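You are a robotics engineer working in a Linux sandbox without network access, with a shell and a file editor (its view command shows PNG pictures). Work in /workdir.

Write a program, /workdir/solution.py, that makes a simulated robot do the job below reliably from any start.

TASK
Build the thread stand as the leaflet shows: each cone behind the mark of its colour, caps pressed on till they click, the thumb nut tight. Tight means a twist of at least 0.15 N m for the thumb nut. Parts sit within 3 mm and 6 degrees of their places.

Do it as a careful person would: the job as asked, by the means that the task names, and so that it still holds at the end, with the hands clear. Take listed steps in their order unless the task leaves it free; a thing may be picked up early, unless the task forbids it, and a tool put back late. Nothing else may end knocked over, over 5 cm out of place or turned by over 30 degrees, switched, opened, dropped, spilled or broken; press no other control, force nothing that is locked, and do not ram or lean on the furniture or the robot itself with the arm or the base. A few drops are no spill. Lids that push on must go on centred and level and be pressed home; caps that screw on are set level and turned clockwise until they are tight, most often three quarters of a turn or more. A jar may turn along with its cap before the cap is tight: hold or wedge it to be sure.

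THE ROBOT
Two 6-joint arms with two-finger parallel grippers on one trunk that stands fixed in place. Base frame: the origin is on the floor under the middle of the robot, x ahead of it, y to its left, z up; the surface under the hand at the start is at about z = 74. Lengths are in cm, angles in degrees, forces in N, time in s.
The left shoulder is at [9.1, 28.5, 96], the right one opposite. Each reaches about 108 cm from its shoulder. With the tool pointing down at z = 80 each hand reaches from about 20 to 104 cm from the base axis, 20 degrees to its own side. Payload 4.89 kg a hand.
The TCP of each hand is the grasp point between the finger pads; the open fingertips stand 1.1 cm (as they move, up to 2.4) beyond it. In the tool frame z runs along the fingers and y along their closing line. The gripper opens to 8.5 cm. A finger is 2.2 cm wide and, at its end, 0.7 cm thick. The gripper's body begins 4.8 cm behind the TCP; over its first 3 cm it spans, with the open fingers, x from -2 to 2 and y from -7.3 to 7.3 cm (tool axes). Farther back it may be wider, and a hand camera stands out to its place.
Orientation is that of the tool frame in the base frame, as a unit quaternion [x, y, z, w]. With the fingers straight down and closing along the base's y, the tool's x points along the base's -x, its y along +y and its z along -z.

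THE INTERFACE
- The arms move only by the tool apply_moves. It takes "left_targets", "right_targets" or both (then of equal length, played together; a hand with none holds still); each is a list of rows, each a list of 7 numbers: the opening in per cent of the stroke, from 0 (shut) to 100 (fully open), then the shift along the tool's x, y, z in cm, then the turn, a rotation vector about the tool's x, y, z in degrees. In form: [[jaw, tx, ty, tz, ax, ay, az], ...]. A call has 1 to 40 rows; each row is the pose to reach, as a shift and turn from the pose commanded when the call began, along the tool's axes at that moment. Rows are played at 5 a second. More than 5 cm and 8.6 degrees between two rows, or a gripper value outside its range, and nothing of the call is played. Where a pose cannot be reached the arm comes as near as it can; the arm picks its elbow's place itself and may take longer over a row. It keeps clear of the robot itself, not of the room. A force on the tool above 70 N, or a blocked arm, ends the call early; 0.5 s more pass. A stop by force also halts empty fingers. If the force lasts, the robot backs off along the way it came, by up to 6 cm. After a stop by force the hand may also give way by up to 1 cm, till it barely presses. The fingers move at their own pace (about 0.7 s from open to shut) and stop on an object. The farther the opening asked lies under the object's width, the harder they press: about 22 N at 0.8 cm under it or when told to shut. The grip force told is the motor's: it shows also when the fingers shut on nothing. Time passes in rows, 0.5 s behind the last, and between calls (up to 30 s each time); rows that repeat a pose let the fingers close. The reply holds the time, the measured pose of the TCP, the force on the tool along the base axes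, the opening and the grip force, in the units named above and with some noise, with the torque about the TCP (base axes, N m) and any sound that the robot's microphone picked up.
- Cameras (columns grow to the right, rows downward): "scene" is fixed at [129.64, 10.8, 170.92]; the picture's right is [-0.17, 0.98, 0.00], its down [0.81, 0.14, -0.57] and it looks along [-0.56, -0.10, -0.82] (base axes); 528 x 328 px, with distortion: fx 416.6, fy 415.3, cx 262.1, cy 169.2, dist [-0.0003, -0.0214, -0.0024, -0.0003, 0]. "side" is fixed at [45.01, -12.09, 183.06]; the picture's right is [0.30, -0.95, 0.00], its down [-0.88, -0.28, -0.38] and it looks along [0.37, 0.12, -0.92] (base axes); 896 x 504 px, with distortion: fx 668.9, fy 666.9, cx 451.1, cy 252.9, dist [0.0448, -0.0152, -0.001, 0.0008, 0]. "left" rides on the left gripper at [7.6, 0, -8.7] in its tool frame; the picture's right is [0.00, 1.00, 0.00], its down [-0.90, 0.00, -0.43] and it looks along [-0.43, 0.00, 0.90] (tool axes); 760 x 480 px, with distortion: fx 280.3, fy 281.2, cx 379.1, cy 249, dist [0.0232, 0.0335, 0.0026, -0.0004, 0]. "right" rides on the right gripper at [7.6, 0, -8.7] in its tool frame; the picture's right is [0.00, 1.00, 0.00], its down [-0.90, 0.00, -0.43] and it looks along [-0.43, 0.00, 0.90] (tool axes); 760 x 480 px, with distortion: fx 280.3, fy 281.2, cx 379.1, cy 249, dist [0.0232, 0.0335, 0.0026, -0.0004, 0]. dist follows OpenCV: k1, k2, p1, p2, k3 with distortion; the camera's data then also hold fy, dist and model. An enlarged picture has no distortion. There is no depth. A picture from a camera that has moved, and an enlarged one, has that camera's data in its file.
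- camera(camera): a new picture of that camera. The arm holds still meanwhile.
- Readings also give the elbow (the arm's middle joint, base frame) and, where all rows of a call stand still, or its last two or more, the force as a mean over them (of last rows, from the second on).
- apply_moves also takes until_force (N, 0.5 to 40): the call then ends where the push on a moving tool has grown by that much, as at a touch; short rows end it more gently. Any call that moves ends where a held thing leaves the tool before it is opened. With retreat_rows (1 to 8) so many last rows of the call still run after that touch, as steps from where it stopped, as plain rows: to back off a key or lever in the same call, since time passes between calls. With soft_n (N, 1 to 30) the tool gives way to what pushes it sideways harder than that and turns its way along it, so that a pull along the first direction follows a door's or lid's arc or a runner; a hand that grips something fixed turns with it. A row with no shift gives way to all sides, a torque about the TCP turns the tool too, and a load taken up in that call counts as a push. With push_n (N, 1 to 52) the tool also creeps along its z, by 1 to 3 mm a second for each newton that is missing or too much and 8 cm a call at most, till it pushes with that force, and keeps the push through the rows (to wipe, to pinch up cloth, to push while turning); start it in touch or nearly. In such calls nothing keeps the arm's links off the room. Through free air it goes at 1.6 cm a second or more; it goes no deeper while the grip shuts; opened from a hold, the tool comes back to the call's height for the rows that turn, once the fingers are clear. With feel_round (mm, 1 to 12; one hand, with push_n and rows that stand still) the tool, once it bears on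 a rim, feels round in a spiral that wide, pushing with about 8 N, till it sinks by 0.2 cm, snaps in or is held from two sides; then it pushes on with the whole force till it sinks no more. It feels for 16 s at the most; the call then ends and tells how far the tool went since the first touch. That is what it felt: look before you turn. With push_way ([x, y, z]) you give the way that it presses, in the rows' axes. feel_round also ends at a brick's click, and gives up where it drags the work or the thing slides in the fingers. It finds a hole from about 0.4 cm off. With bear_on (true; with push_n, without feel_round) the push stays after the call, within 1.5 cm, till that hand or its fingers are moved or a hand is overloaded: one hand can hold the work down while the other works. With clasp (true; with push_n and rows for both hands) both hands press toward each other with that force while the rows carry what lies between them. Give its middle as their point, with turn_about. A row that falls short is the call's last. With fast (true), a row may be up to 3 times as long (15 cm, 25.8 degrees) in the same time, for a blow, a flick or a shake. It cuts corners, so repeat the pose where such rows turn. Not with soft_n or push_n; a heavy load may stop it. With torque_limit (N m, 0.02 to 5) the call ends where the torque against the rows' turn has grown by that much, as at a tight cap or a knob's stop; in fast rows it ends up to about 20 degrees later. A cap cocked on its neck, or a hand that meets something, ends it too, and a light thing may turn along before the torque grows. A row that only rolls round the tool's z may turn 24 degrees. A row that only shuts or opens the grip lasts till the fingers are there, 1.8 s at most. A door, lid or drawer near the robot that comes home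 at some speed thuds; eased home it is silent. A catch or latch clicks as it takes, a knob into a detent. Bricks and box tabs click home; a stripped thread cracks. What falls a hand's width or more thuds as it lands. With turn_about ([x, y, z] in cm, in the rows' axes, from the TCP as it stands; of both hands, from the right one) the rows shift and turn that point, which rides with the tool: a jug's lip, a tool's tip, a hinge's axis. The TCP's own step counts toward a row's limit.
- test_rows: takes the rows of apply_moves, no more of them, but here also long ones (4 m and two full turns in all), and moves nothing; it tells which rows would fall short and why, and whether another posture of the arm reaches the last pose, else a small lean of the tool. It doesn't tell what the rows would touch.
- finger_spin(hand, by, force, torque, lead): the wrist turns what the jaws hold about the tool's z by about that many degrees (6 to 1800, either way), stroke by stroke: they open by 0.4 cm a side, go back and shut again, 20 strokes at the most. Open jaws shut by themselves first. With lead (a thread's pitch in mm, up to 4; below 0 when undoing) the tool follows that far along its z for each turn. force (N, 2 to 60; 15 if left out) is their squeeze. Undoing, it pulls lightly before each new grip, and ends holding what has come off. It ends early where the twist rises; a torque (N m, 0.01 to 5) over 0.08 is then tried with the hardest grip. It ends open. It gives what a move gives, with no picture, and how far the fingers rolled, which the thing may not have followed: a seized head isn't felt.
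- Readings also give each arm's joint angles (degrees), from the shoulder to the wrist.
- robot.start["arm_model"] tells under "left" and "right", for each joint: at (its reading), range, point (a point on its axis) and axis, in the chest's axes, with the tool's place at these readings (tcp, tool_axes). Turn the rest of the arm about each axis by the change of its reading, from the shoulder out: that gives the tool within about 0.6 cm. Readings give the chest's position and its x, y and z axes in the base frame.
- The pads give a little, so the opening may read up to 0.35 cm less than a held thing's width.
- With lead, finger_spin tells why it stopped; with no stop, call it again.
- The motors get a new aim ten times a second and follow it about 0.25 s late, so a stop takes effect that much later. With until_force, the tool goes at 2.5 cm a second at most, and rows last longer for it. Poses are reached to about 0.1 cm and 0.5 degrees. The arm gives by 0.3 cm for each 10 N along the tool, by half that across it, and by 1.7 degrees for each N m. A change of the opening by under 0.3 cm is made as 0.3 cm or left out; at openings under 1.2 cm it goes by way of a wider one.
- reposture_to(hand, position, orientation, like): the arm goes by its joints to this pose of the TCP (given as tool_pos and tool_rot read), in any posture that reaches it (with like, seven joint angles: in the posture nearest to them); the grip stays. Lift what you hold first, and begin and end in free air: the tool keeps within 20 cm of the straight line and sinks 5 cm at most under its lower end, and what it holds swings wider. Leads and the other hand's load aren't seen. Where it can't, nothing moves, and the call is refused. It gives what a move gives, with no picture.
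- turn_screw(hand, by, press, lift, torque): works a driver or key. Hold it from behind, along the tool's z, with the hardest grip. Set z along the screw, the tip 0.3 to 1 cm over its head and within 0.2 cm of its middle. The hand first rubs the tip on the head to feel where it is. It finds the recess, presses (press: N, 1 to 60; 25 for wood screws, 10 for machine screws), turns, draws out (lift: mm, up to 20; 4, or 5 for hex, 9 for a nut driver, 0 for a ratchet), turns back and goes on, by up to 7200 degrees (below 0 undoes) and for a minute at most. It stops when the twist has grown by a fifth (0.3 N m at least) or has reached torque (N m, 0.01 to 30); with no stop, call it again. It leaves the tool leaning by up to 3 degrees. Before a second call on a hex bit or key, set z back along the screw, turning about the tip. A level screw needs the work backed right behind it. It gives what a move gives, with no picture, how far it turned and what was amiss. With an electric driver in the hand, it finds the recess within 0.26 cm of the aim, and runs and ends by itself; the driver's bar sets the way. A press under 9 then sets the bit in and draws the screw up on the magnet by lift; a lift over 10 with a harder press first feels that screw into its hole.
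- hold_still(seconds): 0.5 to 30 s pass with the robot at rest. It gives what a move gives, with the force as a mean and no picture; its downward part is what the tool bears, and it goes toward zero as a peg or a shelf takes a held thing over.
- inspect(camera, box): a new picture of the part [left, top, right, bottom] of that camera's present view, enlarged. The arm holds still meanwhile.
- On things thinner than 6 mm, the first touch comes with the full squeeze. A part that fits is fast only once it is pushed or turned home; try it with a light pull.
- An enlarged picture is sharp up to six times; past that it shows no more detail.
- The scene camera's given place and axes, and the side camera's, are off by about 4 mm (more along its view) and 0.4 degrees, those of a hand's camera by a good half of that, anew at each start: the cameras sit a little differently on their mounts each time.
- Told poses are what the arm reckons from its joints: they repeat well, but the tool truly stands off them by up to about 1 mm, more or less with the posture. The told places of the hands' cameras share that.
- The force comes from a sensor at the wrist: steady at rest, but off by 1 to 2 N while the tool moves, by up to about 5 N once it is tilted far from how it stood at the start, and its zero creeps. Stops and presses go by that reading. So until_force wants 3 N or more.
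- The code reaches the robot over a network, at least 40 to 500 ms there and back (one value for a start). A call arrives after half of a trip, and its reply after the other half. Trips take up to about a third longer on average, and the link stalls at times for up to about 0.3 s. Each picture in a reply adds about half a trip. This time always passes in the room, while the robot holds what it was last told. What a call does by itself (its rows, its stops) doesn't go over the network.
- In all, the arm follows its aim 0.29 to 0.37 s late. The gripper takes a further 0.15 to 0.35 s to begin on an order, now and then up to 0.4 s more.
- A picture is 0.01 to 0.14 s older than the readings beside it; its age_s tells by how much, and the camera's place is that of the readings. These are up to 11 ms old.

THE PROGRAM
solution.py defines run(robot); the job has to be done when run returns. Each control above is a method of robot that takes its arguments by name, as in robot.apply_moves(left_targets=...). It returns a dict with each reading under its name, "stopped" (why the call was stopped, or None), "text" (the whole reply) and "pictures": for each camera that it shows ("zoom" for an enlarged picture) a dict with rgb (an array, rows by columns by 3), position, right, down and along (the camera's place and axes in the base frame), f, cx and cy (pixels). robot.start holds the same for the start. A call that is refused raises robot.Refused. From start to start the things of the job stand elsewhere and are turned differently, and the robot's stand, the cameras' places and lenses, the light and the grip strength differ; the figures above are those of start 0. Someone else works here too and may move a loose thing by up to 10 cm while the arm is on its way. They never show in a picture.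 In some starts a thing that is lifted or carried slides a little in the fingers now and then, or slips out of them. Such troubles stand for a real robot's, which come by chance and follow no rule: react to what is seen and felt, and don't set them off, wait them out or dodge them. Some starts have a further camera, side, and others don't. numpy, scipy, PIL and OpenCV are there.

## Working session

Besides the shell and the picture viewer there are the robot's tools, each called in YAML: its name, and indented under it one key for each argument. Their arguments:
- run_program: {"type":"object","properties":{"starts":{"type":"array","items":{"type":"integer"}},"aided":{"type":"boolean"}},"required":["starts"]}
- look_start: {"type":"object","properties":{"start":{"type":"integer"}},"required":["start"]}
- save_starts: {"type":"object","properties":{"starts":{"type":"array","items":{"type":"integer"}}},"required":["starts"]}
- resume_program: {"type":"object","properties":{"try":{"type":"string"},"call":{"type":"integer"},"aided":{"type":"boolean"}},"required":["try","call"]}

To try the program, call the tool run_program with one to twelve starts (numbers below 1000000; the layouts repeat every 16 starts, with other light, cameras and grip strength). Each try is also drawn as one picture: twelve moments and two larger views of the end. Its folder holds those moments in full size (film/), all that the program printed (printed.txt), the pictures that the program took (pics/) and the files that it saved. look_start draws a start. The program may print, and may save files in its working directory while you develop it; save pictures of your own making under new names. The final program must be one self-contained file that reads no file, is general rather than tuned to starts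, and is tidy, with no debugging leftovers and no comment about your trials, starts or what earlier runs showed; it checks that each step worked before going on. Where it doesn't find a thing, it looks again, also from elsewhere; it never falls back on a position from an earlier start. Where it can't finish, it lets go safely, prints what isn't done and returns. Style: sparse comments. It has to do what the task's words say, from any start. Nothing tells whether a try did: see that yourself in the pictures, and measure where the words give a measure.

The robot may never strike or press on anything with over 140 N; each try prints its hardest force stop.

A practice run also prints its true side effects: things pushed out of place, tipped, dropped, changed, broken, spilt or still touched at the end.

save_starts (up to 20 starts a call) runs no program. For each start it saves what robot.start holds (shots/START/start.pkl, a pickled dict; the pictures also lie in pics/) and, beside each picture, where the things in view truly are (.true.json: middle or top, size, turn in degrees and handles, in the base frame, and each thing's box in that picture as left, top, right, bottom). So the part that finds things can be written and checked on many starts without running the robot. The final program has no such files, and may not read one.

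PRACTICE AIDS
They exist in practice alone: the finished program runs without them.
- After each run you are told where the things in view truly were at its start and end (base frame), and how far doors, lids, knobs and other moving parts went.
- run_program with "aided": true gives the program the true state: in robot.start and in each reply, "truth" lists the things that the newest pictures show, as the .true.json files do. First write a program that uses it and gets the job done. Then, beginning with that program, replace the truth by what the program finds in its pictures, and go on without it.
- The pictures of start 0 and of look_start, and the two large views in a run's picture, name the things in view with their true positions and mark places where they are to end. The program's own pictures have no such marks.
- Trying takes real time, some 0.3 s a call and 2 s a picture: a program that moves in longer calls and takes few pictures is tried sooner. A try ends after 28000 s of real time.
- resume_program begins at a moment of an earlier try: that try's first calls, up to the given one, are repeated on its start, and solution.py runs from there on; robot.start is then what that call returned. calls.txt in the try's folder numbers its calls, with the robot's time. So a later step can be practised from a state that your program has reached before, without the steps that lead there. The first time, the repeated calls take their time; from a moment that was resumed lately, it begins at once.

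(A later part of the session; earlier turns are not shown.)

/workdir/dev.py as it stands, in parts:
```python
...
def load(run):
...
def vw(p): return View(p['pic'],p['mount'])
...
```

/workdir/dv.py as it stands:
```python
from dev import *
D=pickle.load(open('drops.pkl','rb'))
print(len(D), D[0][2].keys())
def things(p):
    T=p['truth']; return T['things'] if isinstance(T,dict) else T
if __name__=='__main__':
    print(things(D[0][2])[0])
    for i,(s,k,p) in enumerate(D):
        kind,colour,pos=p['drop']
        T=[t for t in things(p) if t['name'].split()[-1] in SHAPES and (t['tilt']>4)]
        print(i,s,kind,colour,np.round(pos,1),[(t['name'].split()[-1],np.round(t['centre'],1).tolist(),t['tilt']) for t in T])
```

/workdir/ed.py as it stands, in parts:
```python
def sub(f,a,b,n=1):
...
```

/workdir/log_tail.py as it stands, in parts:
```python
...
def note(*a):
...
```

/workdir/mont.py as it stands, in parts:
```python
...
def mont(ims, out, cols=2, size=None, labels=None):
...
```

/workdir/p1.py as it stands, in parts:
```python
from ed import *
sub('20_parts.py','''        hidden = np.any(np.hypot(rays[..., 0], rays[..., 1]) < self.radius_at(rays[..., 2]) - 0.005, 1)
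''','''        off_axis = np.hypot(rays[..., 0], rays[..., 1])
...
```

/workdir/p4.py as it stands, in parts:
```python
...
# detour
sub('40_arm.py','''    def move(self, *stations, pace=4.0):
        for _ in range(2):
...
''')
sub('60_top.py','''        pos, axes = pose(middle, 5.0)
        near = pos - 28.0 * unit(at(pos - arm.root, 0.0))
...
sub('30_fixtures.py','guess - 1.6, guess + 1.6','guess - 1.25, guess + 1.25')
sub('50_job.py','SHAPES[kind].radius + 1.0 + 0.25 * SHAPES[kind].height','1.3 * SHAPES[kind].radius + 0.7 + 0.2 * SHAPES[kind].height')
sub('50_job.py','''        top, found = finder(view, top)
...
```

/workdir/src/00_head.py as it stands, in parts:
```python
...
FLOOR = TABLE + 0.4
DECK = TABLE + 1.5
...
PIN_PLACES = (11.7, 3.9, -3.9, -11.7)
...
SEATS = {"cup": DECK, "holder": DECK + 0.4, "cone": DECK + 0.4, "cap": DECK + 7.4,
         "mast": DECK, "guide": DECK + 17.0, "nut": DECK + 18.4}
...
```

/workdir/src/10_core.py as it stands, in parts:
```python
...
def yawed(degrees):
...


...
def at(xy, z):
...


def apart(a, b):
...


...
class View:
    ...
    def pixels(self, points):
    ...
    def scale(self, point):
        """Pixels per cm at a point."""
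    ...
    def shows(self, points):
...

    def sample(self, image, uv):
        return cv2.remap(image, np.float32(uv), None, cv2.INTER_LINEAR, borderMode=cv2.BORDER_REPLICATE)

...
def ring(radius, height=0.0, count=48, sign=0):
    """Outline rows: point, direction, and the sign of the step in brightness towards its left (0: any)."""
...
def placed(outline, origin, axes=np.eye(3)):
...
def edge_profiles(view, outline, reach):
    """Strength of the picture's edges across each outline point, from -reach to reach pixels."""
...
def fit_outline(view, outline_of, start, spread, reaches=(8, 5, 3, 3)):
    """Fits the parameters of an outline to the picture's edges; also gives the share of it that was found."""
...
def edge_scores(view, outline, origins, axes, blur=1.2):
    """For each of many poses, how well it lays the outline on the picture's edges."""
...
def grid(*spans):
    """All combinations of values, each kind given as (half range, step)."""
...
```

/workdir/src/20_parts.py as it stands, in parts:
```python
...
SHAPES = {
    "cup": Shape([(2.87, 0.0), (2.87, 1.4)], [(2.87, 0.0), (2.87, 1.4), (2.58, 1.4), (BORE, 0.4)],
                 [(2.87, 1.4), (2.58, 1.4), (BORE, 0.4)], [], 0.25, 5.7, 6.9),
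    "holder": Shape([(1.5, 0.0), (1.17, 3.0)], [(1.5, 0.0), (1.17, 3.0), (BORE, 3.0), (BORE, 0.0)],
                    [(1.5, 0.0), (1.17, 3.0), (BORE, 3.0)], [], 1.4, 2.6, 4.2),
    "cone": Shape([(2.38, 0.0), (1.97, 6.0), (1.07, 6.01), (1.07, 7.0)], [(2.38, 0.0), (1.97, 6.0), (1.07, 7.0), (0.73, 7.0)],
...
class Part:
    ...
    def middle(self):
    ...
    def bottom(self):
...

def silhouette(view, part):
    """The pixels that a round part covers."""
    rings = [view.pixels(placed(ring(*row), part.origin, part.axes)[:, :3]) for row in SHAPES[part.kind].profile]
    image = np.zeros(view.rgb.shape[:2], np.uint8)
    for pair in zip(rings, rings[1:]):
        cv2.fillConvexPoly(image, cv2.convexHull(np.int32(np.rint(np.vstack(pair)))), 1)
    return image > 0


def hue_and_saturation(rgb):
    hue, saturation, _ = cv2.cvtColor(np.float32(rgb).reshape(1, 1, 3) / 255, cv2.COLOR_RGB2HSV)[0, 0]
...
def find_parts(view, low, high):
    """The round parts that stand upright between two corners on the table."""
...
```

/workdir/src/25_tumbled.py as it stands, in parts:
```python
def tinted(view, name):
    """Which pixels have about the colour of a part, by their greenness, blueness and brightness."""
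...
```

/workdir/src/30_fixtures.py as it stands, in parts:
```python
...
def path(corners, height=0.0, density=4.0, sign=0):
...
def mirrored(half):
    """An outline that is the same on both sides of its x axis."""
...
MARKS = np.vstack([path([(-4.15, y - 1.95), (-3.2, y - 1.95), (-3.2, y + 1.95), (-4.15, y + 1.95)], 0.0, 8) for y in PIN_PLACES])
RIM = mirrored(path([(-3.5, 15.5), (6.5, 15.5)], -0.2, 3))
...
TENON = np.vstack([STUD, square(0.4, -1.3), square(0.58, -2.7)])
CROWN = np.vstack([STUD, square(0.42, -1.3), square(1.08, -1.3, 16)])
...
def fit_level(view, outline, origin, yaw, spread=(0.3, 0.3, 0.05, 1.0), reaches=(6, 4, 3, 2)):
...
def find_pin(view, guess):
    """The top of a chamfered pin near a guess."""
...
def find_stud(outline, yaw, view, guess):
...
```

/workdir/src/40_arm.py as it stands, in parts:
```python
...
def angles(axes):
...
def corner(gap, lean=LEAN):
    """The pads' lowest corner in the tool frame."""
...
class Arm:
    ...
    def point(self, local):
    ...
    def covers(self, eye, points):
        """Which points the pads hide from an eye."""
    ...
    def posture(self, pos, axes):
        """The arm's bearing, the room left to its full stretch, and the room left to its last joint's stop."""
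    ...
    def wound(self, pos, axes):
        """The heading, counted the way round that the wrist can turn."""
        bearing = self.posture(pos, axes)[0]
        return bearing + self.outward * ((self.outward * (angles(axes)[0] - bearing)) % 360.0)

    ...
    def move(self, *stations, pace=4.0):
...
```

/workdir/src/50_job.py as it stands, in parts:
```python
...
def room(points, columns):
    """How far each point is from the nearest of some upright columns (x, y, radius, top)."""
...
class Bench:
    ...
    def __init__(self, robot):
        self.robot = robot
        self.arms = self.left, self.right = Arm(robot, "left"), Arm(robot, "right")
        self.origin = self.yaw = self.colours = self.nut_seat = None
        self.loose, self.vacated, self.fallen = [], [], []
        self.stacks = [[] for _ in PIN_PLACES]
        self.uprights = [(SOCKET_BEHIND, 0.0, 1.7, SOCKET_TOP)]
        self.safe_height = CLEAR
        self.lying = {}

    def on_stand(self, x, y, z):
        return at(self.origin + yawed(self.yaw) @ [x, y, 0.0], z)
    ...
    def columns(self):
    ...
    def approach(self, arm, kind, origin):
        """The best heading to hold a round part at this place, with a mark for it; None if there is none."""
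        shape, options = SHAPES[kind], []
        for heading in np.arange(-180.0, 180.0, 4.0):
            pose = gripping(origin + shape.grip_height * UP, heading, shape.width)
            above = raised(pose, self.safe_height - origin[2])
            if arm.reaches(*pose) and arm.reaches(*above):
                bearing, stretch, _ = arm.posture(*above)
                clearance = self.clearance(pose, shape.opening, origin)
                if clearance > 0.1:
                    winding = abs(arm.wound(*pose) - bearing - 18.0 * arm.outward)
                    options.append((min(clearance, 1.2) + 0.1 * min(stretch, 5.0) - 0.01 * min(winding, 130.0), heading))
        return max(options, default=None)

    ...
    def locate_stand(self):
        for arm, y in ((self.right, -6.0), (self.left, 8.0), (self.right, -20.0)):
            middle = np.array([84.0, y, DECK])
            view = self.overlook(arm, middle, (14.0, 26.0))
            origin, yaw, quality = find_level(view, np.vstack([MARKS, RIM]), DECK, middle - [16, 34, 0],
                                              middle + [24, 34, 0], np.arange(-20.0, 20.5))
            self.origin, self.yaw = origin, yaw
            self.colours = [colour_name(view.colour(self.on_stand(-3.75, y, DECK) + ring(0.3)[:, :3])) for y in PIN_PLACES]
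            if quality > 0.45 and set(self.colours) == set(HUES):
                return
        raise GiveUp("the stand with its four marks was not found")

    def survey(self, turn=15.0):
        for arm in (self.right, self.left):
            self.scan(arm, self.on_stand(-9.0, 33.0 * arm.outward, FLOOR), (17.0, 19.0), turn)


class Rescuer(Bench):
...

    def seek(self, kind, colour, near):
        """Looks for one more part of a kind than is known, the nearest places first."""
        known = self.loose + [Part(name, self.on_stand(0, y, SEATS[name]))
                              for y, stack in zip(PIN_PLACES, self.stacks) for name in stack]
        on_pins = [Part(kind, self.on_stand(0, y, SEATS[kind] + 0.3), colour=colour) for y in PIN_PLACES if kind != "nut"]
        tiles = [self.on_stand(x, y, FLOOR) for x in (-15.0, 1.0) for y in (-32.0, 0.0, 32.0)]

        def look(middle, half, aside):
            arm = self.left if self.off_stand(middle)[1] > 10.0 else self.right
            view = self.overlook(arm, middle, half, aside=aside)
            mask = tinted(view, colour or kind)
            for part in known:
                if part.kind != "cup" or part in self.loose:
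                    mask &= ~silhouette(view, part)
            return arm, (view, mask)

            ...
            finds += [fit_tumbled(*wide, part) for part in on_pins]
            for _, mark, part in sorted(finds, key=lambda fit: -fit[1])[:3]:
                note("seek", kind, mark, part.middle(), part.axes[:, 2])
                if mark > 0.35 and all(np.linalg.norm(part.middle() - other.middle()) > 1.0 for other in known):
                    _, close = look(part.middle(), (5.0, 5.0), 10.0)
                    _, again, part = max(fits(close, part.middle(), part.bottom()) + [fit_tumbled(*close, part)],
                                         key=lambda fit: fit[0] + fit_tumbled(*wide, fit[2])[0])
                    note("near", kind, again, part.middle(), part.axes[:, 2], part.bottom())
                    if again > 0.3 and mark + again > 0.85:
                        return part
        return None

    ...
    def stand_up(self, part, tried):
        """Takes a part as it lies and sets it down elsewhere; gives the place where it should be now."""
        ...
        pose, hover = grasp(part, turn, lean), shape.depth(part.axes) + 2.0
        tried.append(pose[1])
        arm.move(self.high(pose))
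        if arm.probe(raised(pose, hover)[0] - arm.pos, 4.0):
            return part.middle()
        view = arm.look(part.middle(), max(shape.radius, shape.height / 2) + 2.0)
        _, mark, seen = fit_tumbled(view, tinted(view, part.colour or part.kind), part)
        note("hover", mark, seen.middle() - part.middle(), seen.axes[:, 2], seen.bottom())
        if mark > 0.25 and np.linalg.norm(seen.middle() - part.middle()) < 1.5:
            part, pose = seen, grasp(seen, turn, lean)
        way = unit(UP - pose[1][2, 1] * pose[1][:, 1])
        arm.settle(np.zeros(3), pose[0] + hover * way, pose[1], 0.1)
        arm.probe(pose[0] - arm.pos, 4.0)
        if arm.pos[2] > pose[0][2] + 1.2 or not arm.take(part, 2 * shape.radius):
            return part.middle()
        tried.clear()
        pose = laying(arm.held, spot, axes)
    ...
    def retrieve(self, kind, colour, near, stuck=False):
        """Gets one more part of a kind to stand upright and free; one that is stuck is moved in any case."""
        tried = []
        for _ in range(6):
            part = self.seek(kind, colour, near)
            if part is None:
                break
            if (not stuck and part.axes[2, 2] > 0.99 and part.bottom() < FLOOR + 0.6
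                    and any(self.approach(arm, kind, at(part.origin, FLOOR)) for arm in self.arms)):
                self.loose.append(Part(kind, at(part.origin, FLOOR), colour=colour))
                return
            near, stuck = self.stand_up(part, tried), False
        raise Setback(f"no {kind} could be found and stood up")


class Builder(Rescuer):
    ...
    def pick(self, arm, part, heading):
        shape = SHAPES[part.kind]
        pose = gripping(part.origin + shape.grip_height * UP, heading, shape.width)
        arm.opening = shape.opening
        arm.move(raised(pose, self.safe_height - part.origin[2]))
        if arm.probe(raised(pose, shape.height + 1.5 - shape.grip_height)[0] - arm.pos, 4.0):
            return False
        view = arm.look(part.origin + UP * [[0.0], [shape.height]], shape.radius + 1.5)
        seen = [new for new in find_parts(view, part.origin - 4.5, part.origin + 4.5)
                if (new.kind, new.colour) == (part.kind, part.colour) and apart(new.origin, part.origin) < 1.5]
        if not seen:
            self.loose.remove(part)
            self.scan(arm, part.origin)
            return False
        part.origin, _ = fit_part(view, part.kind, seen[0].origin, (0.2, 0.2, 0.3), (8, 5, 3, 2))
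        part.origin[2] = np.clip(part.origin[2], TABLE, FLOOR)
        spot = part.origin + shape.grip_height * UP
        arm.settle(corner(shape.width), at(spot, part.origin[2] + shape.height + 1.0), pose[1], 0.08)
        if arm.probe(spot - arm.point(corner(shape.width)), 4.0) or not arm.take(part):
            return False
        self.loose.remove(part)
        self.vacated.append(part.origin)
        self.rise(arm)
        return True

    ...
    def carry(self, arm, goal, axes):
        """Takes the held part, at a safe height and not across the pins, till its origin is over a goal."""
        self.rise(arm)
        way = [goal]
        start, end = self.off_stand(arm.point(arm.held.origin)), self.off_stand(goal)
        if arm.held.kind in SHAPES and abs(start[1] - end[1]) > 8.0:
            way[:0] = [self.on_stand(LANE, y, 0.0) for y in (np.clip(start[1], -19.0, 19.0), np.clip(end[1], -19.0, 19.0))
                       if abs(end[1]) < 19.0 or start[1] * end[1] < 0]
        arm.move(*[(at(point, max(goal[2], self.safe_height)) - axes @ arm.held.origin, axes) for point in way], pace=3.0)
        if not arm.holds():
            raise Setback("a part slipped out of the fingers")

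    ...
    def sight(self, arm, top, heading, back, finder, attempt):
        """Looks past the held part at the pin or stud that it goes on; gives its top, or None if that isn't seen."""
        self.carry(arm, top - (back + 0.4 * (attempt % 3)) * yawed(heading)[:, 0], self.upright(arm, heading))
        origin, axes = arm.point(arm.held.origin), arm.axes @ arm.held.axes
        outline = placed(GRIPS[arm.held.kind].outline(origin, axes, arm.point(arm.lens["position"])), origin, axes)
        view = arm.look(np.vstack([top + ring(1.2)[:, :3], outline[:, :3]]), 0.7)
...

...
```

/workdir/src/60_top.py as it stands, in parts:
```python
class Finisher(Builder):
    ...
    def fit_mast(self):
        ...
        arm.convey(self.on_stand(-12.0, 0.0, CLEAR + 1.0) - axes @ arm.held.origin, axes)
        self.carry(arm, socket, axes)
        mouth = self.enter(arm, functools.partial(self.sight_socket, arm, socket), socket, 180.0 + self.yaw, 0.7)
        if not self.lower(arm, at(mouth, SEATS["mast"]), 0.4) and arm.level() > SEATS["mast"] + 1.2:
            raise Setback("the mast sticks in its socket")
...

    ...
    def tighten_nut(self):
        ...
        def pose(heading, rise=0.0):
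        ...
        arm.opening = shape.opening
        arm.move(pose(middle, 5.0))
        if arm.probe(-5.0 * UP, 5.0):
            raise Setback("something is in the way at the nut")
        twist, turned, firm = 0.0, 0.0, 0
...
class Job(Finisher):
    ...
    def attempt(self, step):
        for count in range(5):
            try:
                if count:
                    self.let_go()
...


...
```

```bash
cd /workdir; cat > t2.py <<'E'
from dev import *
import collections
res=collections.defaultdict(list)
def shown(view,origin,radius,height):
    rim=ring(radius,height)
    return fit_outline(view,lambda x: placed(rim,x),origin,(0.05,0.05,0.1),(3,2))[1]
for run in ['022_start191','022_start187','022_start182']+[d.split('/')[-1] for d in sorted(glob.glob('runs/018*'))[:5]]:
    P=load(run)
    for i,p in enumerate(P):
        if p['who']!='pick': continue
        v=vw(p); c=p['pos']+p['axes']@corner(4.0)
        parts=[q for q in find_parts(v,at(c,FLOOR)-3,at(c,FLOOR)+3) if apart(q.origin,c)<1.6]
        if not parts: continue
        q=parts[0]
        if q.kind=='nut': res['nut'].append((shown(v,q.origin,.8,1.6),run[-3:],i))
        if q.kind=='cup': res['cup'].append((-shown(v,q.origin,2.58,1.4),run[-3:],i))
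        if q.kind=='holder': res['holder'].append((-shown(v,q.origin,1.17,3),run[-3:],i))
for k,r in res.items():
    r.sort(reverse=True); print(k,len(r),[('%.2f %s %d'%x) for x in r[:5]])
print('flipped')
for run in sorted(glob.glob('runs/02[01]*')):
    P=load(run.split('/')[-1])
    for i,p in enumerate(P):
        T=p.get('truth'); 
        if not T or p['who'] not in('stand_up','overlook'): continue
        T=T['things'] if isinstance(T,dict) else T
        for t in T:
            if t['tilt']>170:
                v=vw(p); c=np.array(t['centre'])
                if not v.shows(c) or v.scale(c)<9: continue
                parts=[q for q in find_parts(v,at(c,FLOOR)-3,at(c,FLOOR)+3) if apart(q.origin,c)<1.]
                print(run[-3:],i,p['who'],t['name'][-10:],'%.0f'%v.scale(c),[(q.kind,round(shown(v,q.origin,*{'cup':(2.58,1.4),'holder':(1.17,3),'nut':(.8,1.6)}.get(q.kind,(1,1))),2)) for q in parts])
E
python3 t2.py | head -40
```

```text
cup 32 ['-0.77 185 9', '-0.79 183 10', '-0.79 182 6', '-0.81 183 6', '-0.81 182 19']
holder 32 ['-0.81 182 31', '-0.81 182 22', '-0.83 187 22', '-0.83 183 30', '-0.85 191 22']
nut 9 ['0.79 191 107', '0.38 186 79', '0.27 182 98', '0.21 182 84', '0.06 191 78']
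flipped
```

```bash
cd /workdir; head -30 tt.py; cat > t1.py <<'E'
from dev import *
ims=[load('018_start186')[79]['pic']['rgb'],load('022_start182')[98]['pic']['rgb']]
mont(ims,'o.png',2,0.6)
E
python3 t1.py; grep -h "^hover\|^near" runs/02[01]*/log.txt | awk '{print}' | grep -- "-1\. *\]\|-0\.99\]" | head; grep -c . runs/021*/log.txt
```

```text
from dv import *
from multiprocessing import Pool
cv2.setNumThreads(1)
def one(i):
    s,k,p=D[i]; v=vw(p); kind,colour,pos=p['drop']; t0=time.time()
    a=FakeArm(dict(p,held=None)); mask=tinted(v,colour or kind)
    R=[match_tumbled(v,mask,kind,colour,q,FLOOR) for q in tinted_spots(v,mask,SHAPES[kind].radius,pos-15,pos+15) if not Arm.hides(a,v.eye,q)]
    T=[t for t in things(p) if t['name'].split()[-1]==kind and (not colour or colour in t['name'])]
    out=[f'{i} {kind} t={time.time()-t0:.1f} {[t["tilt"] for t in T]}']
    R.sort(key=lambda r:-r[0]); shown=[]; o=[]
    for mk,part in R:
        c=part.middle(); tilt=np.degrees(np.arccos(min(1,part.axes[2,2])))
        if any(apart(c,a)<2 for a in shown) or mk<.3: continue
        shown.append(c)
        t=min(T,key=lambda t:apart(t['centre'],c)) if T else dict(centre=c*0,tilt=-1)
        ok=apart(t['centre'],c)<1.5
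        out.append(f'| {"OK" if ok else "??"} {mk:.2f} {tilt:.0f}/{t["tilt"] if ok else c[:2].round()}')
        o.append(placed(SHAPES[kind].outline(part.origin,part.axes,v.eye),part.origin,part.axes))
    return ' '.join(out),draw(v,o,gain=.8)
if __name__=='__main__':
    idx=[int(a) for a in sys.argv[1:]] or range(len(D))
    R=Pool(2).map(one,idx)
    for r in R: print(r[0])
    pickle.dump([r[1] for r in R],open('tt.pkl','wb'))
near nut 0.85 [71.96 33.63 74.76] [-0.01 -0.02 -1.  ] 73.93
hover 0.46 [ 0.11  0.06 -0.1 ] [ 0.01 -0.02 -1.  ] 73.83
near nut 0.77 [71.56 36.86 75.27] [-0.   -0.01 -1.  ] 74.46
hover 0.32 [-0.01 -0.04 -0.05] [-0.   -0.03 -1.  ] 74.38
near nut 0.66 [82.83 -4.44 74.94] [ 0.07  0.   -1.  ] 74.04
near nut 0.60 [78.67 26.78 75.02] [ 0.   -0.04 -1.  ] 74.17
hover 0.42 [-0.11 -0.12  0.17] [-0.01  0.   -1.  ] 74.38
near nut 0.70 [64.52 26.58 75.52] [ 0.02 -0.04 -1.  ] 74.66
hover 0.23 [-0.6   0.93  0.53] [ 0.03  0.04 -1.  ] 75.19
runs/021_start208/log.txt:367
runs/021_start209/log.txt:479
runs/021_start210/log.txt:371Traceback (most recent call last):
  File "/workdir/t1.py", line 2, in <module>
    ims=[load('018_start186')[79]['pic']['rgb'],load('022_start182')[98]['pic']['rgb']]
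                                                ~~~~~~~~~~~~~~~~~~~~^^^^
IndexError: list index out of range
```

View /workdir/o.png

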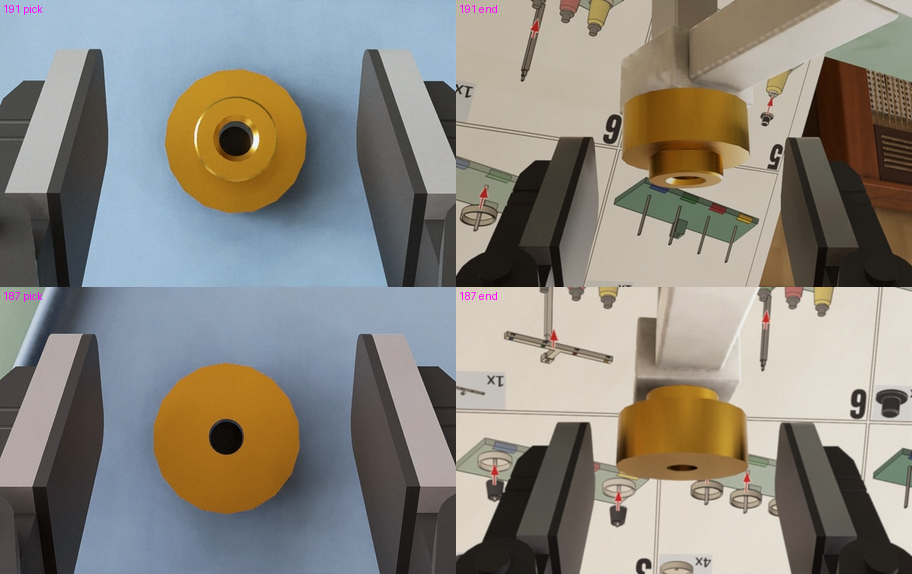

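```bash
cd /workdir; cat > t1.py <<'E'
from dev import *
ims=[load('018_start186')[79]['pic']['rgb'],load('018_start182')[98]['pic']['rgb'],load('022_start182')[84]['pic']['rgb']]
mont(ims,'o.png',3,0.55)
E
python3 t1.py
```

```text
(no output)
```

View /workdir/o.png

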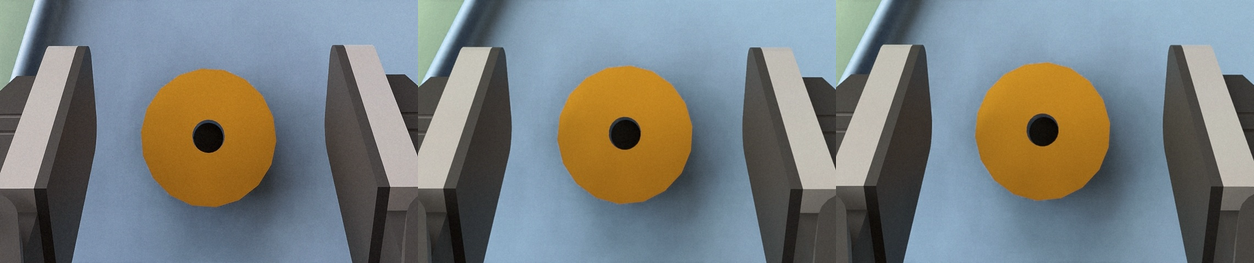

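```bash
cd /workdir; cat > t2.py <<'E'
from dev import *
import collections
res=collections.defaultdict(list)
def shown(view,origin,radius,height):
    return np.median(edge_profiles(view,placed(ring(radius,height),origin),int(0.08*view.scale(origin))+1)[0].max(1))
for run in [d.split('/')[-1] for d in sorted(glob.glob('runs/01[68]*')+glob.glob('runs/02[012]*'))]:
    try: P=load(run)
    except Exception: continue
    for i,p in enumerate(P):
        if p['who'] not in('pick','stand_up'): continue
        v=vw(p); c=p['pos']+p['axes']@corner(4.0)
        if not (abs(p['gap']-4.25)<.1 and tinted(v,'nut').mean()>.01 or abs(p['gap']-6.9)<.1 and (i<12 or run[1]=='2')): continue
        parts=[q for q in find_parts(v,at(c,FLOOR)-4,at(c,FLOOR)+4) if apart(q.origin,c)<2.6]
        if not parts: continue
        q=parts[0]
        if q.kind=='nut': res['nut'].append((shown(v,q.origin,.8,1.6),run[:3]+run[-3:],i,p['who'][0]))
        if q.kind=='cup': res['cup'].append((-shown(v,q.origin,2.58,1.4),run[:3]+run[-3:],i,p['who'][0]))
for k,r in res.items():
    r.sort(reverse=True); print(k,len(r),[('%.3f %s %d %s'%x) for x in r[:12]])
E
python3 t2.py | head -40; cat dv.py | head -20; python3 - <<'E'
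import sys; sys.path.insert(0,'/workdir')
from dv import *
for i,(s,k,p) in enumerate(D):
    kind,colour,pos=p['drop']
    if kind in('cup','holder'): print(i,kind,[t['tilt'] for t in things(p) if t['name'].split()[-1]==kind and t['tilt']>5],end='; ')
E
```

```text
cup 65 ['-0.014 016164 6 p', '-0.054 021210 45 p', '-0.055 016161 6 p', '-0.057 021210 6 p', '-0.061 020206 45 s', '-0.061 021210 10 s', '-0.066 018190 6 p', '-0.066 016160 6 p', '-0.067 021209 10 s', '-0.068 022207 6 p', '-0.068 018190 11 p', '-0.072 020207 53 p']
nut 25 ['0.109 022191 107 p', '0.015 018186 79 p', '0.015 021208 59 p', '0.013 020206 49 p', '0.012 018182 98 p', '0.011 021210 50 p', '0.011 018190 80 p', '0.011 016172 84 p', '0.011 022182 84 p', '0.011 018193 79 p', '0.009 020207 57 p', '0.009 022191 78 p']
from dev import *
D=pickle.load(open('drops.pkl','rb'))
print(len(D), D[0][2].keys())
def things(p):
    T=p['truth']; return T['things'] if isinstance(T,dict) else T
if __name__=='__main__':
    print(things(D[0][2])[0])
    for i,(s,k,p) in enumerate(D):
        kind,colour,pos=p['drop']
        T=[t for t in things(p) if t['name'].split()[-1] in SHAPES and (t['tilt']>4)]
        print(i,s,kind,colour,np.round(pos,1),[(t['name'].split()[-1],np.round(t['centre'],1).tolist(),t['tilt']) for t in T])
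36 dict_keys(['who', 'side', 'pos', 'axes', 'gap', 'mount', 'pic', 'held', 'truth', 'call', 'drop', 'stand'])
0 cup [19]; 1 holder [96]; 3 holder [96, 96]; 8 cup []; 13 cup []; 16 cup []; 17 holder []; 20 holder []; 23 cup []; 26 cup [13]; 27 holder []; 30 holder [96]; 33 cup [9, 15]; 
```

```bash
cd /workdir; cat src/30_fixtures.py; cat ed.py; grep -h "^hover" runs/02[01]*/log.txt | awk '{print $2}' | sort -n | tr '\n' ' '
```

```text
# ---------------------------------------------------------------- stand, mast and guide

def path(corners, height=0.0, density=4.0, sign=0):
    points = [at(corner, height) for corner in corners]
    return np.vstack([line(a, b, max(4, int(density * apart(a, b))), sign) for a, b in zip(points, points[1:])])


def mirrored(half):
    """An outline that is the same on both sides of its x axis."""
    return np.vstack([half, half * [1, -1, 1, -1, 1, 1, 1]])


# The stand's origin is on its deck in the middle of the pins, x points away from the marks.
MARKS = np.vstack([path([(-4.15, y - 1.95), (-3.2, y - 1.95), (-3.2, y + 1.95), (-4.15, y + 1.95)], 0.0, 8) for y in PIN_PLACES])
RIM = mirrored(path([(-3.5, 15.5), (6.5, 15.5)], -0.2, 3))
SOCKET = np.vstack([square(1.2), square(0.62, sign=-1)])

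# The guide's origin is under the middle of its hub, x points away from its bar.
HUB = np.vstack([square(1.1, 1.4), square(0.42, 1.4, 6, -1)])
BAR = mirrored(path([(-1.3, 0.7), (-5.3, 0.7), (-5.3, 13.0), (-6.7, 13.0), (-6.7, 0.0)], 1.2, 2))
DOTS = np.vstack([placed(ring(0.45, 1.2, 10), [-6.0, y, 0.0]) for y in PIN_PLACES])
GUIDE = np.vstack([HUB, BAR, DOTS])
GUIDE_MIDDLE = np.vstack([HUB, mirrored(path([(-1.3, 0.7), (-5.3, 0.7), (-5.3, 2.5)], 1.2, 5))])
GUIDE_NECK = np.vstack([square(1.08, 1.4), square(0.42, 1.4, 8), line((-0.42, -0.4, 0.0), (-0.42, 0.4, 0.0), 16),
                        mirrored(path([(-1.3, 0.7), (-5.0, 0.7)], 1.25, 6))])

# The top of the standing mast, bare and with the guide on it; the origin is the top of the stud.
STUD = np.vstack([ring(0.22, 0.0, 24), ring(0.3, -0.08, 24)])
TENON = np.vstack([STUD, square(0.4, -1.3), square(0.58, -2.7)])
CROWN = np.vstack([STUD, square(0.42, -1.3), square(1.08, -1.3, 16)])

# The lying mast's origin is the middle of its foot, x points to its stud.
MAST = mirrored(np.vstack([path([(0.0, 0.6), (17.0, 0.6)], 0.6, 2), path([(0.0, 0.0), (0.0, 0.6)], 0.6, 14),
                           path([(17.0, 0.6), (17.0, 0.4), (18.4, 0.4), (18.4, 0.0)], 0.4, 8),
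                           path([(18.5, 0.25), (19.6, 0.25)], 0.0, 8)]))

# Held, the mast's z points to its stud and its x to the camera.
MAST_FACE = mirrored(np.vstack([line((0.6, 0.6, 1.3), (0.6, 0.6, 10.5), 24), line((0.6, 0.6, 0.1), (0.6, 0.6, 1.3), 12),
                                line((0.6, 0.0, 0.0), (0.6, 0.5, 0.0), 10), line((0.6, 0.6, 15.0), (0.6, 0.6, 17.0), 8),
                                line((0.6, 0.0, 17.0), (0.6, 0.55, 17.0), 8)]))
MAST_BLANK = np.vstack([line((0.6, -0.35, z), (0.6, 0.35, z), 8) for z in np.arange(0.4, 3.5, 0.1)])


class Frame:
    """A part that is not round: its edges as seen in the hand, and how it is gripped."""

    def __init__(self, edges, pivot, width, opening):
        self.edges, self.pivot, self.width, self.opening, self.swivel = edges, np.array(pivot), width, opening, 9.0

    def outline(self, *_):
        return self.edges


GRIPS = dict(SHAPES, mast=Frame(MAST_FACE, (0.25, 0.0, 12.8), 1.2, 2.1),
             guide=Frame(GUIDE_NECK, (0.0, 0.0, 1.0), 2.2, 3.6))


def fit_held(view, arm, margin=None):
    """Fits how a part sits between the pads: it can slide along them and swivel about the closing line.

    Such a slide is believed only if it fits better by the margin; without a margin, the pose is just refined.
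    """
    held, grip, mast = arm.held, GRIPS[arm.held.kind], arm.held.kind == "mast"
    axes = arm.axes @ held.axes
    pivot = arm.point(held.origin) + axes @ grip.pivot
    ways = np.array([np.cross(arm.axes[:, 1], axes[:, 2]), arm.axes[:, 1], axes[:, 2]])

    def pose(x):
        turned = rotation(x[..., 3:] @ ways) @ axes
        return pivot + x[..., :3] @ ways - turned @ grip.pivot, turned

    def visible(x):
        outline = grip.outline(*pose(x), view.eye)
        return outline[~arm.covers(view.eye, placed(outline, *pose(x))[:, :3])]

    def fit(guesses, spread):
        blur = 0.025 * view.scale(pivot) + 0.3
        scores = edge_scores(view, visible(np.zeros(6)), *pose(guesses), blur)
        if mast:
            scores -= edge_scores(view, MAST_BLANK, *pose(guesses), blur)
        start = guesses[scores.argmax()]
        outline = visible(start)
        return fit_outline(view, lambda x: placed(outline, *pose(x)), start, spread, (3, 2) if mast else (8, 5, 3, 2))

    none, across, along = (0, 1), (0.1, 0.05), (0.7, 0.05)
    if margin is None:
        fits = [fit(grid(none, (0.1, 0.02), none, none, (1.5, 0.05), none), [0.02, 0.05, 0.02, 0.2, 0.1, 0.2])]
    elif mast:
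        fits = [fit(grid(none, across, none, none, none, none), [0.02, 0.05, 0.05, 0.2, 0.1, 0.2]),
                fit(grid(none, across, (0.7, 0.1), none, (grip.swivel, 0.25), none) - [0, 0, 0.5, 0, 0, 0],
                    [0.02, 0.05, 0.1, 0.2, 0.3, 0.2])]
    else:
        fits = [fit(grid(along, across, none, none, none, none), [0.2, 0.05, 0.05, 0.3, 0.5, 0.3]),
                fit(grid(along, across, (0.4, 0.2), none, (grip.swivel, 3.0), none) - [0, 0, 0.2, 0, 0, 0],
                    [0.2, 0.05, 0.2, 0.3, 0.3 + 0.2 * grip.swivel, 0.3])]
    x, found = fits[-1] if fits[-1][1] > fits[0][1] + (margin or 0.0) else fits[0]
    note("held", held.kind, fits[-1][0], x, fits[-1][1] - fits[0][1], found)
    return arm.local(Part(held.kind, *pose(x), held.colour)), found


def fit_level(view, outline, origin, yaw, spread=(0.3, 0.3, 0.05, 1.0), reaches=(6, 4, 3, 2)):
    x, found = fit_outline(view, lambda x: placed(outline, x[:3], yawed(x[3])), np.r_[origin, yaw], spread, reaches)
    return x[:3], x[3], found


def find_level(view, outline, level, low, high, yaws, pitch=0.15):
    """Looks for a thing whose origin is at a known level; gives its place, its turn and how well it fits."""
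    height = level + np.median(outline[:, 2])
    vote, xy, yaw = Plan(view, low, high, pitch).search(outline, height, yaws)
    origin, yaw, found = fit_level(view, outline, at(xy, level), yaw)
    return origin, yaw, (vote + found) / 2


def find_pin(view, guess):
    """The top of a chamfered pin near a guess."""
    outline = np.vstack([ring(0.3, -0.1, 24), ring(0.2, 0.0, 16)])
    _, xy, _ = Plan(view, guess - 1.25, guess + 1.25, 0.025).search(np.vstack([ring(0.3), ring(0.2)]), guess[2] - 0.05, [0.0])
    return fit_outline(view, lambda x: placed(outline, x), at(xy, guess[2]), [0.05, 0.05, 0.01], (3, 2, 2))


def find_near(view, outline, guess, yaw, spans, spread):
    """Looks for a thing of known turn around a guess; gives its place, its turn and the share of it that was found."""
    shifts = grid(*spans)
    blur = 0.4 * spans[0][1] * view.scale(guess) + 0.6
    scores = edge_scores(view, placed(outline, np.zeros(3), yawed(yaw)), guess + shifts, np.eye(3), blur)
    return fit_level(view, outline, guess + shifts[scores.argmax()], yaw, spread)


def find_stud(outline, yaw, view, guess):
    top, _, found = find_near(view, outline, guess, yaw, ((1.2, 0.03), (1.2, 0.03), (0, 1)), (0.05, 0.05, 0.02, 0.5))
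    return top, found


def find_seated(view, kind, seat):
    """Where a round part is that should be at or a little above its seat."""
    outline = SHAPES[kind].outline(seat, np.eye(3), view.eye)
    origin, _, found = find_near(view, outline, seat + 0.4 * UP, 0.0, ((0.5, 0.05), (0.5, 0.05), (0.8, 0.1)),
                                 (0.1, 0.1, 0.2, 0.01))
    return origin, found


def sub(f,a,b,n=1):
    f='/workdir/src/'+f if '/' not in f else f
    s=open(f).read(); assert a in s,(f,a); open(f,'w').write(s.replace(a,b,n))
def cut(f,a,b,new):
    f='/workdir/src/'+f if '/' not in f else f
    s=open(f).read(); i=s.index(a); j=s.index(b,i) if b else len(s); open(f,'w').write(s[:i]+new+s[j:])
0.22 0.23 0.26 0.26 0.32 0.37 0.42 0.46 0.46 0.49 0.58 0.58 0.59 0.60 0.60 0.60 0.62 0.62 0.62 0.64 0.65 0.69 0.71 0.73 0.74 0.74 0.78 0.80 0.85 0.85 0.87 
```

```bash
cd /workdir; python3 - <<'E'
from ed import *
sub('40_arm.py','''        return bearing + self.outward * ((self.outward * (angles(axes)[0] - bearing)) % 360.0)''',
'''        return bearing + self.outward * ((self.outward * (angles(axes)[0] - bearing) + 30.0) % 360.0 - 30.0)''')
sub('50_job.py','''        arm.move(*[(at(point, max(goal[2], self.safe_height)) - axes @ arm.held.origin, axes) for point in way], pace=3.0)
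''','''        bearings = np.array([arm.posture(point, axes)[0] for point in way])
        turns = [yawed(turn) @ axes for turn in bearings - bearings[-1]]
        height = max(goal[2], self.safe_height)
        arm.move(*[(at(point, height) - turn @ arm.held.origin, turn) for point, turn in zip(way, turns)], pace=3.0)
''')
E
cat > t3.py <<'E'
from dev import *
import re
rng=np.random.default_rng(0)
F=[];T=[]
for run in ['022_start191','022_start187','022_start182']+[d.split('/')[-1] for d in sorted(glob.glob('runs/018*'))[:6]]:
    P=[p for p in load(run) if p['who']=='sight' and p['held']['kind'] in('cup','holder','cone','cap')]
    L=[l for l in open(f'runs/{run}/log.txt') if l.startswith('sight')]
    for p,l in zip(P,L):
        m=re.findall(r'\[([^\]]*)\]',l); seen=np.array(m[1].split(),float); f,off=map(float,l.split()[-2:])
        T.append((f,off,p['held']['kind']))
        v=vw(p)
        for _ in range(40):
            a=rng.uniform(0,6.3); g=seen+rng.uniform(1.9,3.5)*np.array([np.cos(a),np.sin(a),0])
            if v.shows(g+ring(.9)[:,:3]).all() and rng.random()<.3:
                s,f=find_pin(v,g); F.append((f,apart(s,g),p['held']['kind'],run,p['call']))
T_=np.array([t[:2] for t in T]); F_=np.array([t[:2] for t in F])
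print(len(T),len(F))
print('true found',np.percentile(T_[:,0],[0,2,5,10,25,50]),'off',np.percentile(T_[:,1],[50,90,98,100]))
print('false found',np.percentile(F_[:,0],[50,75,90,95,99,100]),'accepted',np.mean(F_[:,0]>=.25+.25*np.minimum(F_[:,1],1)))
print(sorted(T)[:10]); print(sorted(F,reverse=True)[:10])
E
time python3 t3.py
```

```text
Traceback (most recent call last):
  File "/workdir/t3.py", line 9, in <module>
    m=re.findall(r'\[([^\]]*)\]',l); seen=np.array(m[1].split(),float); f,off=map(float,l.split()[-2:])
                                                                        ^^^^^
ValueError: could not convert string to float: ']'

real	0m4.643s
user	0m4.461s
sys	0m0.146s
```

```bash
cd /workdir; grep -m2 "^sight" runs/018_start180/log.txt; sed -i "s/f,off=map(float,l.split()\[-2:\])/f,off=(list(map(float,l.split(']')[2].split('[')[0].split()))+[-1])[:2]/" t3.py; time python3 t3.py
```

```text
sight [ 0.01 -0.11 -0.02] 39.85 0.84 [88.36 11.24 84.1 ] 0.75
sight [ 0.02 -0.06 -0.01] 40.01 0.87 [ 86.53 -12.16  84.1 ] 0.95
138 1077
true found [0.25  0.382 0.62  0.671 0.75  0.82 ] off [-1.     0.13   0.195  0.51 ]
false found [0.25  0.325 0.4   0.475 0.575 0.75 ] accepted 0.06220984215413185
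[(0.25, 0.51, 'cup'), (0.28, 0.5, 'holder'), (0.33, -1, 'cone'), (0.4, -1, 'cone'), (0.42, -1, 'cup'), (0.62, -1, 'cup'), (0.62, 0.02, 'cone'), (0.62, 0.04, 'cap'), (0.62, 0.07, 'cone'), (0.65, -1, 'cone')]
[(0.75, 1.1447565066115852, 'cap', '022_start182', 308), (0.65, 0.8904688400925614, 'cap', '018_start182', 310), (0.65, 0.5815934250022297, 'cap', '022_start182', 344), (0.625, 1.40911697182913, 'cap', '022_start182', 308), (0.625, 0.6155056488956595, 'cap', '018_start182', 246), (0.6, 1.4184924897109679, 'cap', '018_start186', 239), (0.6, 0.6694312231780551, 'cap', '018_start183', 305), (0.6, 0.5424043146316319, 'cap', '018_start183', 305), (0.6, 0.34965250647517393, 'cap', '018_start182', 332), (0.575, 1.168738829973689, 'cone', '018_start185', 211)]
real	0m10.433s
user	0m10.053s
sys	0m0.151s
```

```bash
cd /workdir; cat > t3.py <<'E'
from dev import *
import re
rng=np.random.default_rng(0)
F={'guide':[],'nut':[]};T={'guide':[],'nut':[]}
for run in [d.split('/')[-1] for d in sorted(glob.glob('runs/01[678]*')+glob.glob('runs/022*'))]:
    try: P=[p for p in load(run) if p['who']=='sight']
    except Exception: continue
    L=[l for l in open(f'runs/{run}/log.txt') if l.startswith('sight')]
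    if len(P)!=len(L): continue
    for p,l in zip(P,L):
        k=p['held']['kind']
        if k not in F: continue
        m=re.findall(r'\[([^\]]*)\]',l)
        if len(m)<2: continue
        seen=np.array(m[1].split(),float)
        v=vw(p); ol=TENON if k=='guide' else CROWN
        yaw=max(np.arange(-6,6.1,1),key=lambda y:edge_scores(v,ol,seen[None],yawed(y))[0])
        s,f=find_stud(ol,yaw,v,seen); T[k].append((round(f,2),round(apart(s,seen),2),l.split(']')[2].split()[:2],run[:3]+run[-3:]))
        for _ in range(30):
            a=rng.uniform(0,6.3); g=seen+rng.uniform(1.9,3.5)*np.array([np.cos(a),np.sin(a),0])
            if v.shows(g+ring(.9)[:,:3]).all() and rng.random()<.3:
                s,f=find_stud(ol,yaw,v,g); F[k].append((f,apart(s,g)))
for k in F:
    print(k,sorted(T[k])); F_=np.array(F[k]); print(len(F_),np.percentile(F_[:,0],[50,75,90,95,99,100]))
E
time python3 t3.py | cut -c1-1500
```

```text
guide [(0.42, 0.16, ['0.55', '0.09'], '022187'), (0.55, 0.04, ['0.55'], '016163'), (0.57, 0.0, ['0.62'], '018189'), (0.64, 0.01, ['0.66'], '016163'), (0.64, 0.13, ['0.55'], '016165'), (0.65, 0.0, ['0.65'], '018185'), (0.65, 0.01, ['0.62', '0.05'], '022182'), (0.65, 0.01, ['0.66'], '016164'), (0.66, 0.01, ['0.62', '0.03'], '022182'), (0.66, 0.01, ['0.68'], '018186'), (0.66, 0.01, ['0.73'], '018182'), (0.68, 0.0, ['0.68'], '018183'), (0.7, 0.01, ['0.70'], '016172'), (0.7, 0.01, ['0.73'], '016162'), (0.7, 0.11, ['0.66'], '018193'), (0.71, 0.0, ['0.70', '0.09'], '022191'), (0.72, 0.0, ['0.72'], '018190'), (0.73, 0.01, ['0.70'], '016167'), (0.74, 0.0, ['0.73'], '018180'), (0.74, 0.01, ['0.65'], '016160'), (0.79, 0.0, ['0.70'], '016161')]
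117 [0.328 0.375 0.422 0.455 0.508 0.517]
nut [(0.31, 0.0, ['0.36'], '016163'), (0.39, 0.01, ['0.45'], '016160'), (0.42, 0.0, ['0.44', '0.17'], '022187'), (0.42, 0.01, ['0.43'], '018182'), (0.45, 0.01, ['0.38'], '016165'), (0.45, 0.03, ['0.39'], '018183'), (0.45, 0.05, ['0.38'], '016167'), (0.46, 0.0, ['0.47'], '016164'), (0.46, 0.04, ['0.47'], '018190'), (0.47, 0.01, ['0.44', '0.17'], '022191'), (0.47, 0.01, ['0.51'], '018185'), (0.47, 0.03, ['0.42'], '018186'), (0.48, 0.0, ['0.46'], '018189'), (0.48, 0.02, ['0.47', '0.18'], '022182'), (0.5, 0.0, ['0.42'], '016162'), (0.51, 0.0, ['0.51'], '018193'), (0.56, 0.01, ['0.45'], '016161'), (0.61, 0.01, ['0.51'], '016172'), (0.67, 0.01, ['0.56'], '018180')]
127 [0.27  0.32  0.395 0.419 0.483 0.493]
real	1m8.511s
user	1m3.317s
sys	0m4.031s
```

```bash
cd /workdir; cp -r src src_bak4; python3 - <<'E'
from ed import *
# masks
sub('20_parts.py','''def silhouette(view, part):
    """The pixels that a round part covers."""
    rings = [view.pixels(placed(ring(*row), part.origin, part.axes)[:, :3]) for row in SHAPES[part.kind].profile]
    image = np.zeros(view.rgb.shape[:2], np.uint8)
    for pair in zip(rings, rings[1:]):
        cv2.fillConvexPoly(image, cv2.convexHull(np.int32(np.rint(np.vstack(pair)))), 1)
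    return image > 0
''','''def silhouette(view, part):
    rings = [placed(ring(*row), part.origin, part.axes)[:, :3] for row in SHAPES[part.kind].profile]
    return view.covered(np.vstack(pair) for pair in zip(rings, rings[1:]))


def collar_up(view, part):
    """Whether a nut stands upside down."""
    collar = placed(ring(0.8, 1.6), part.origin)
    return part.kind == "nut" and np.median(edge_profiles(view, collar, 7)[0].max(1)) > 0.04
''')
sub('10_core.py','''    def sample(self, image, uv):''','''    def covered(self, bodies):
        """The pixels that some convex bodies cover, each given by its corners."""
        image = np.zeros(self.rgb.shape[:2], np.uint8)
        for corners in bodies:
            cv2.fillConvexPoly(image, cv2.convexHull(np.int32(np.rint(self.pixels(corners)))), 1)
        return image > 0

    def sample(self, image, uv):''')
sub('30_fixtures.py','''RIM = mirrored(path([(-3.5, 15.5), (6.5, 15.5)], -0.2, 3))
''','''STAND = np.vstack([MARKS, mirrored(path([(-3.5, 15.5), (6.5, 15.5)], -0.2, 3))])
''')
sub('50_job.py','np.vstack([MARKS, RIM])','STAND')
sub('50_job.py','''        if not seen:
            self.loose.remove(part)''','''        if not seen or collar_up(view, seen[0]):
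            self.loose.remove(part)''')
sub('50_job.py','''    def seek(self, kind, colour, near):
        """Looks for one more part of a kind than is known, the nearest places first."""
        known = self.loose + [Part(name, self.on_stand(0, y, SEATS[name]))
                              for y, stack in zip(PIN_PLACES, self.stacks) for name in stack]
''','''    def seek(self, kind, colour, near, dismissed):
        """Looks for one more part of a kind than is known, the nearest places first."""
        known = self.loose + dismissed + [Part(name, self.on_stand(0, y, SEATS[name]))
                                          for y, stack in zip(PIN_PLACES, self.stacks) for name in stack]
        marks = [self.on_stand(-3.8, y, DECK - 0.1) + grid((0.7, 0.7), (2.1, 2.1), (0.3, 0.3)) @ yawed(-self.yaw)
                 for y in PIN_PLACES]
''')
sub('50_job.py','''            mask = tinted(view, colour or kind)
''','''            mask = tinted(view, colour or kind) & ~view.covered(marks)
''')
sub('50_job.py','''                    if again > 0.3 and mark + again > 0.85:
''','''                    borne = part.bottom() < DECK + 1.0 or room(part.middle(), self.columns()) < SHAPES[kind].radius + 0.5
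                    if borne and again > 0.3 and mark + again > 0.85:
''')
sub('50_job.py','''        tried = []
        for _ in range(6):
            part = self.seek(kind, colour, near)
''','''        tried, dismissed = [], []
        for _ in range(8):
            part = self.seek(kind, colour, near, dismissed)
''')
sub('50_job.py','''            near, stuck = self.stand_up(part, tried), False
''','''            near, stuck = self.stand_up(part, tried), False
            if len(tried) == 3:
                tried, dismissed = [], dismissed + [part]
''')
sub('50_job.py','''        if mark > 0.25 and np.linalg.norm(seen.middle() - part.middle()) < 1.5:''','''        if mark < 0.1:
            return part.middle()
        if mark > 0.25 and np.linalg.norm(seen.middle() - part.middle()) < 1.5:''')
# retries vary the heading
sub('50_job.py','''        self.lying = {}
''','''        self.lying = {}
        self.retries = 0
''')
sub('50_job.py','''bearing - 18.0 * arm.outward)''','''bearing - (18.0 + 15.0 * self.retries) * arm.outward)''')
sub('60_top.py','''        for count in range(5):
            try:
                if count:''','''        for self.retries in range(5):
            try:
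                if self.retries:''')
# stand check
sub('50_job.py','''    def survey(self, turn=15.0):''','''    def check_stand(self, arm):
        view = arm.look()
        note("stand", *fit_level(view, STAND, self.origin, self.yaw), self.origin, self.yaw)

    def survey(self, turn=15.0):''')
sub('50_job.py','''        origin, axes = arm.point(arm.held.origin), arm.axes @ arm.held.axes
        outline = placed(''','''        if attempt == 0:
            self.check_stand(arm)
        origin, axes = arm.point(arm.held.origin), arm.axes @ arm.held.axes
        outline = placed(''')
sub('60_top.py','''        self.carry(arm, socket, axes)
''','''        self.carry(arm, socket, axes)
        self.check_stand(arm)
''')
sub('60_top.py','''        arm.move(pose(middle, 5.0))
''','''        arm.move(pose(middle, 5.0))
        self.check_stand(arm)
''')
E
./build.sh log_tail.py full.py
```

```text
(no output)
```

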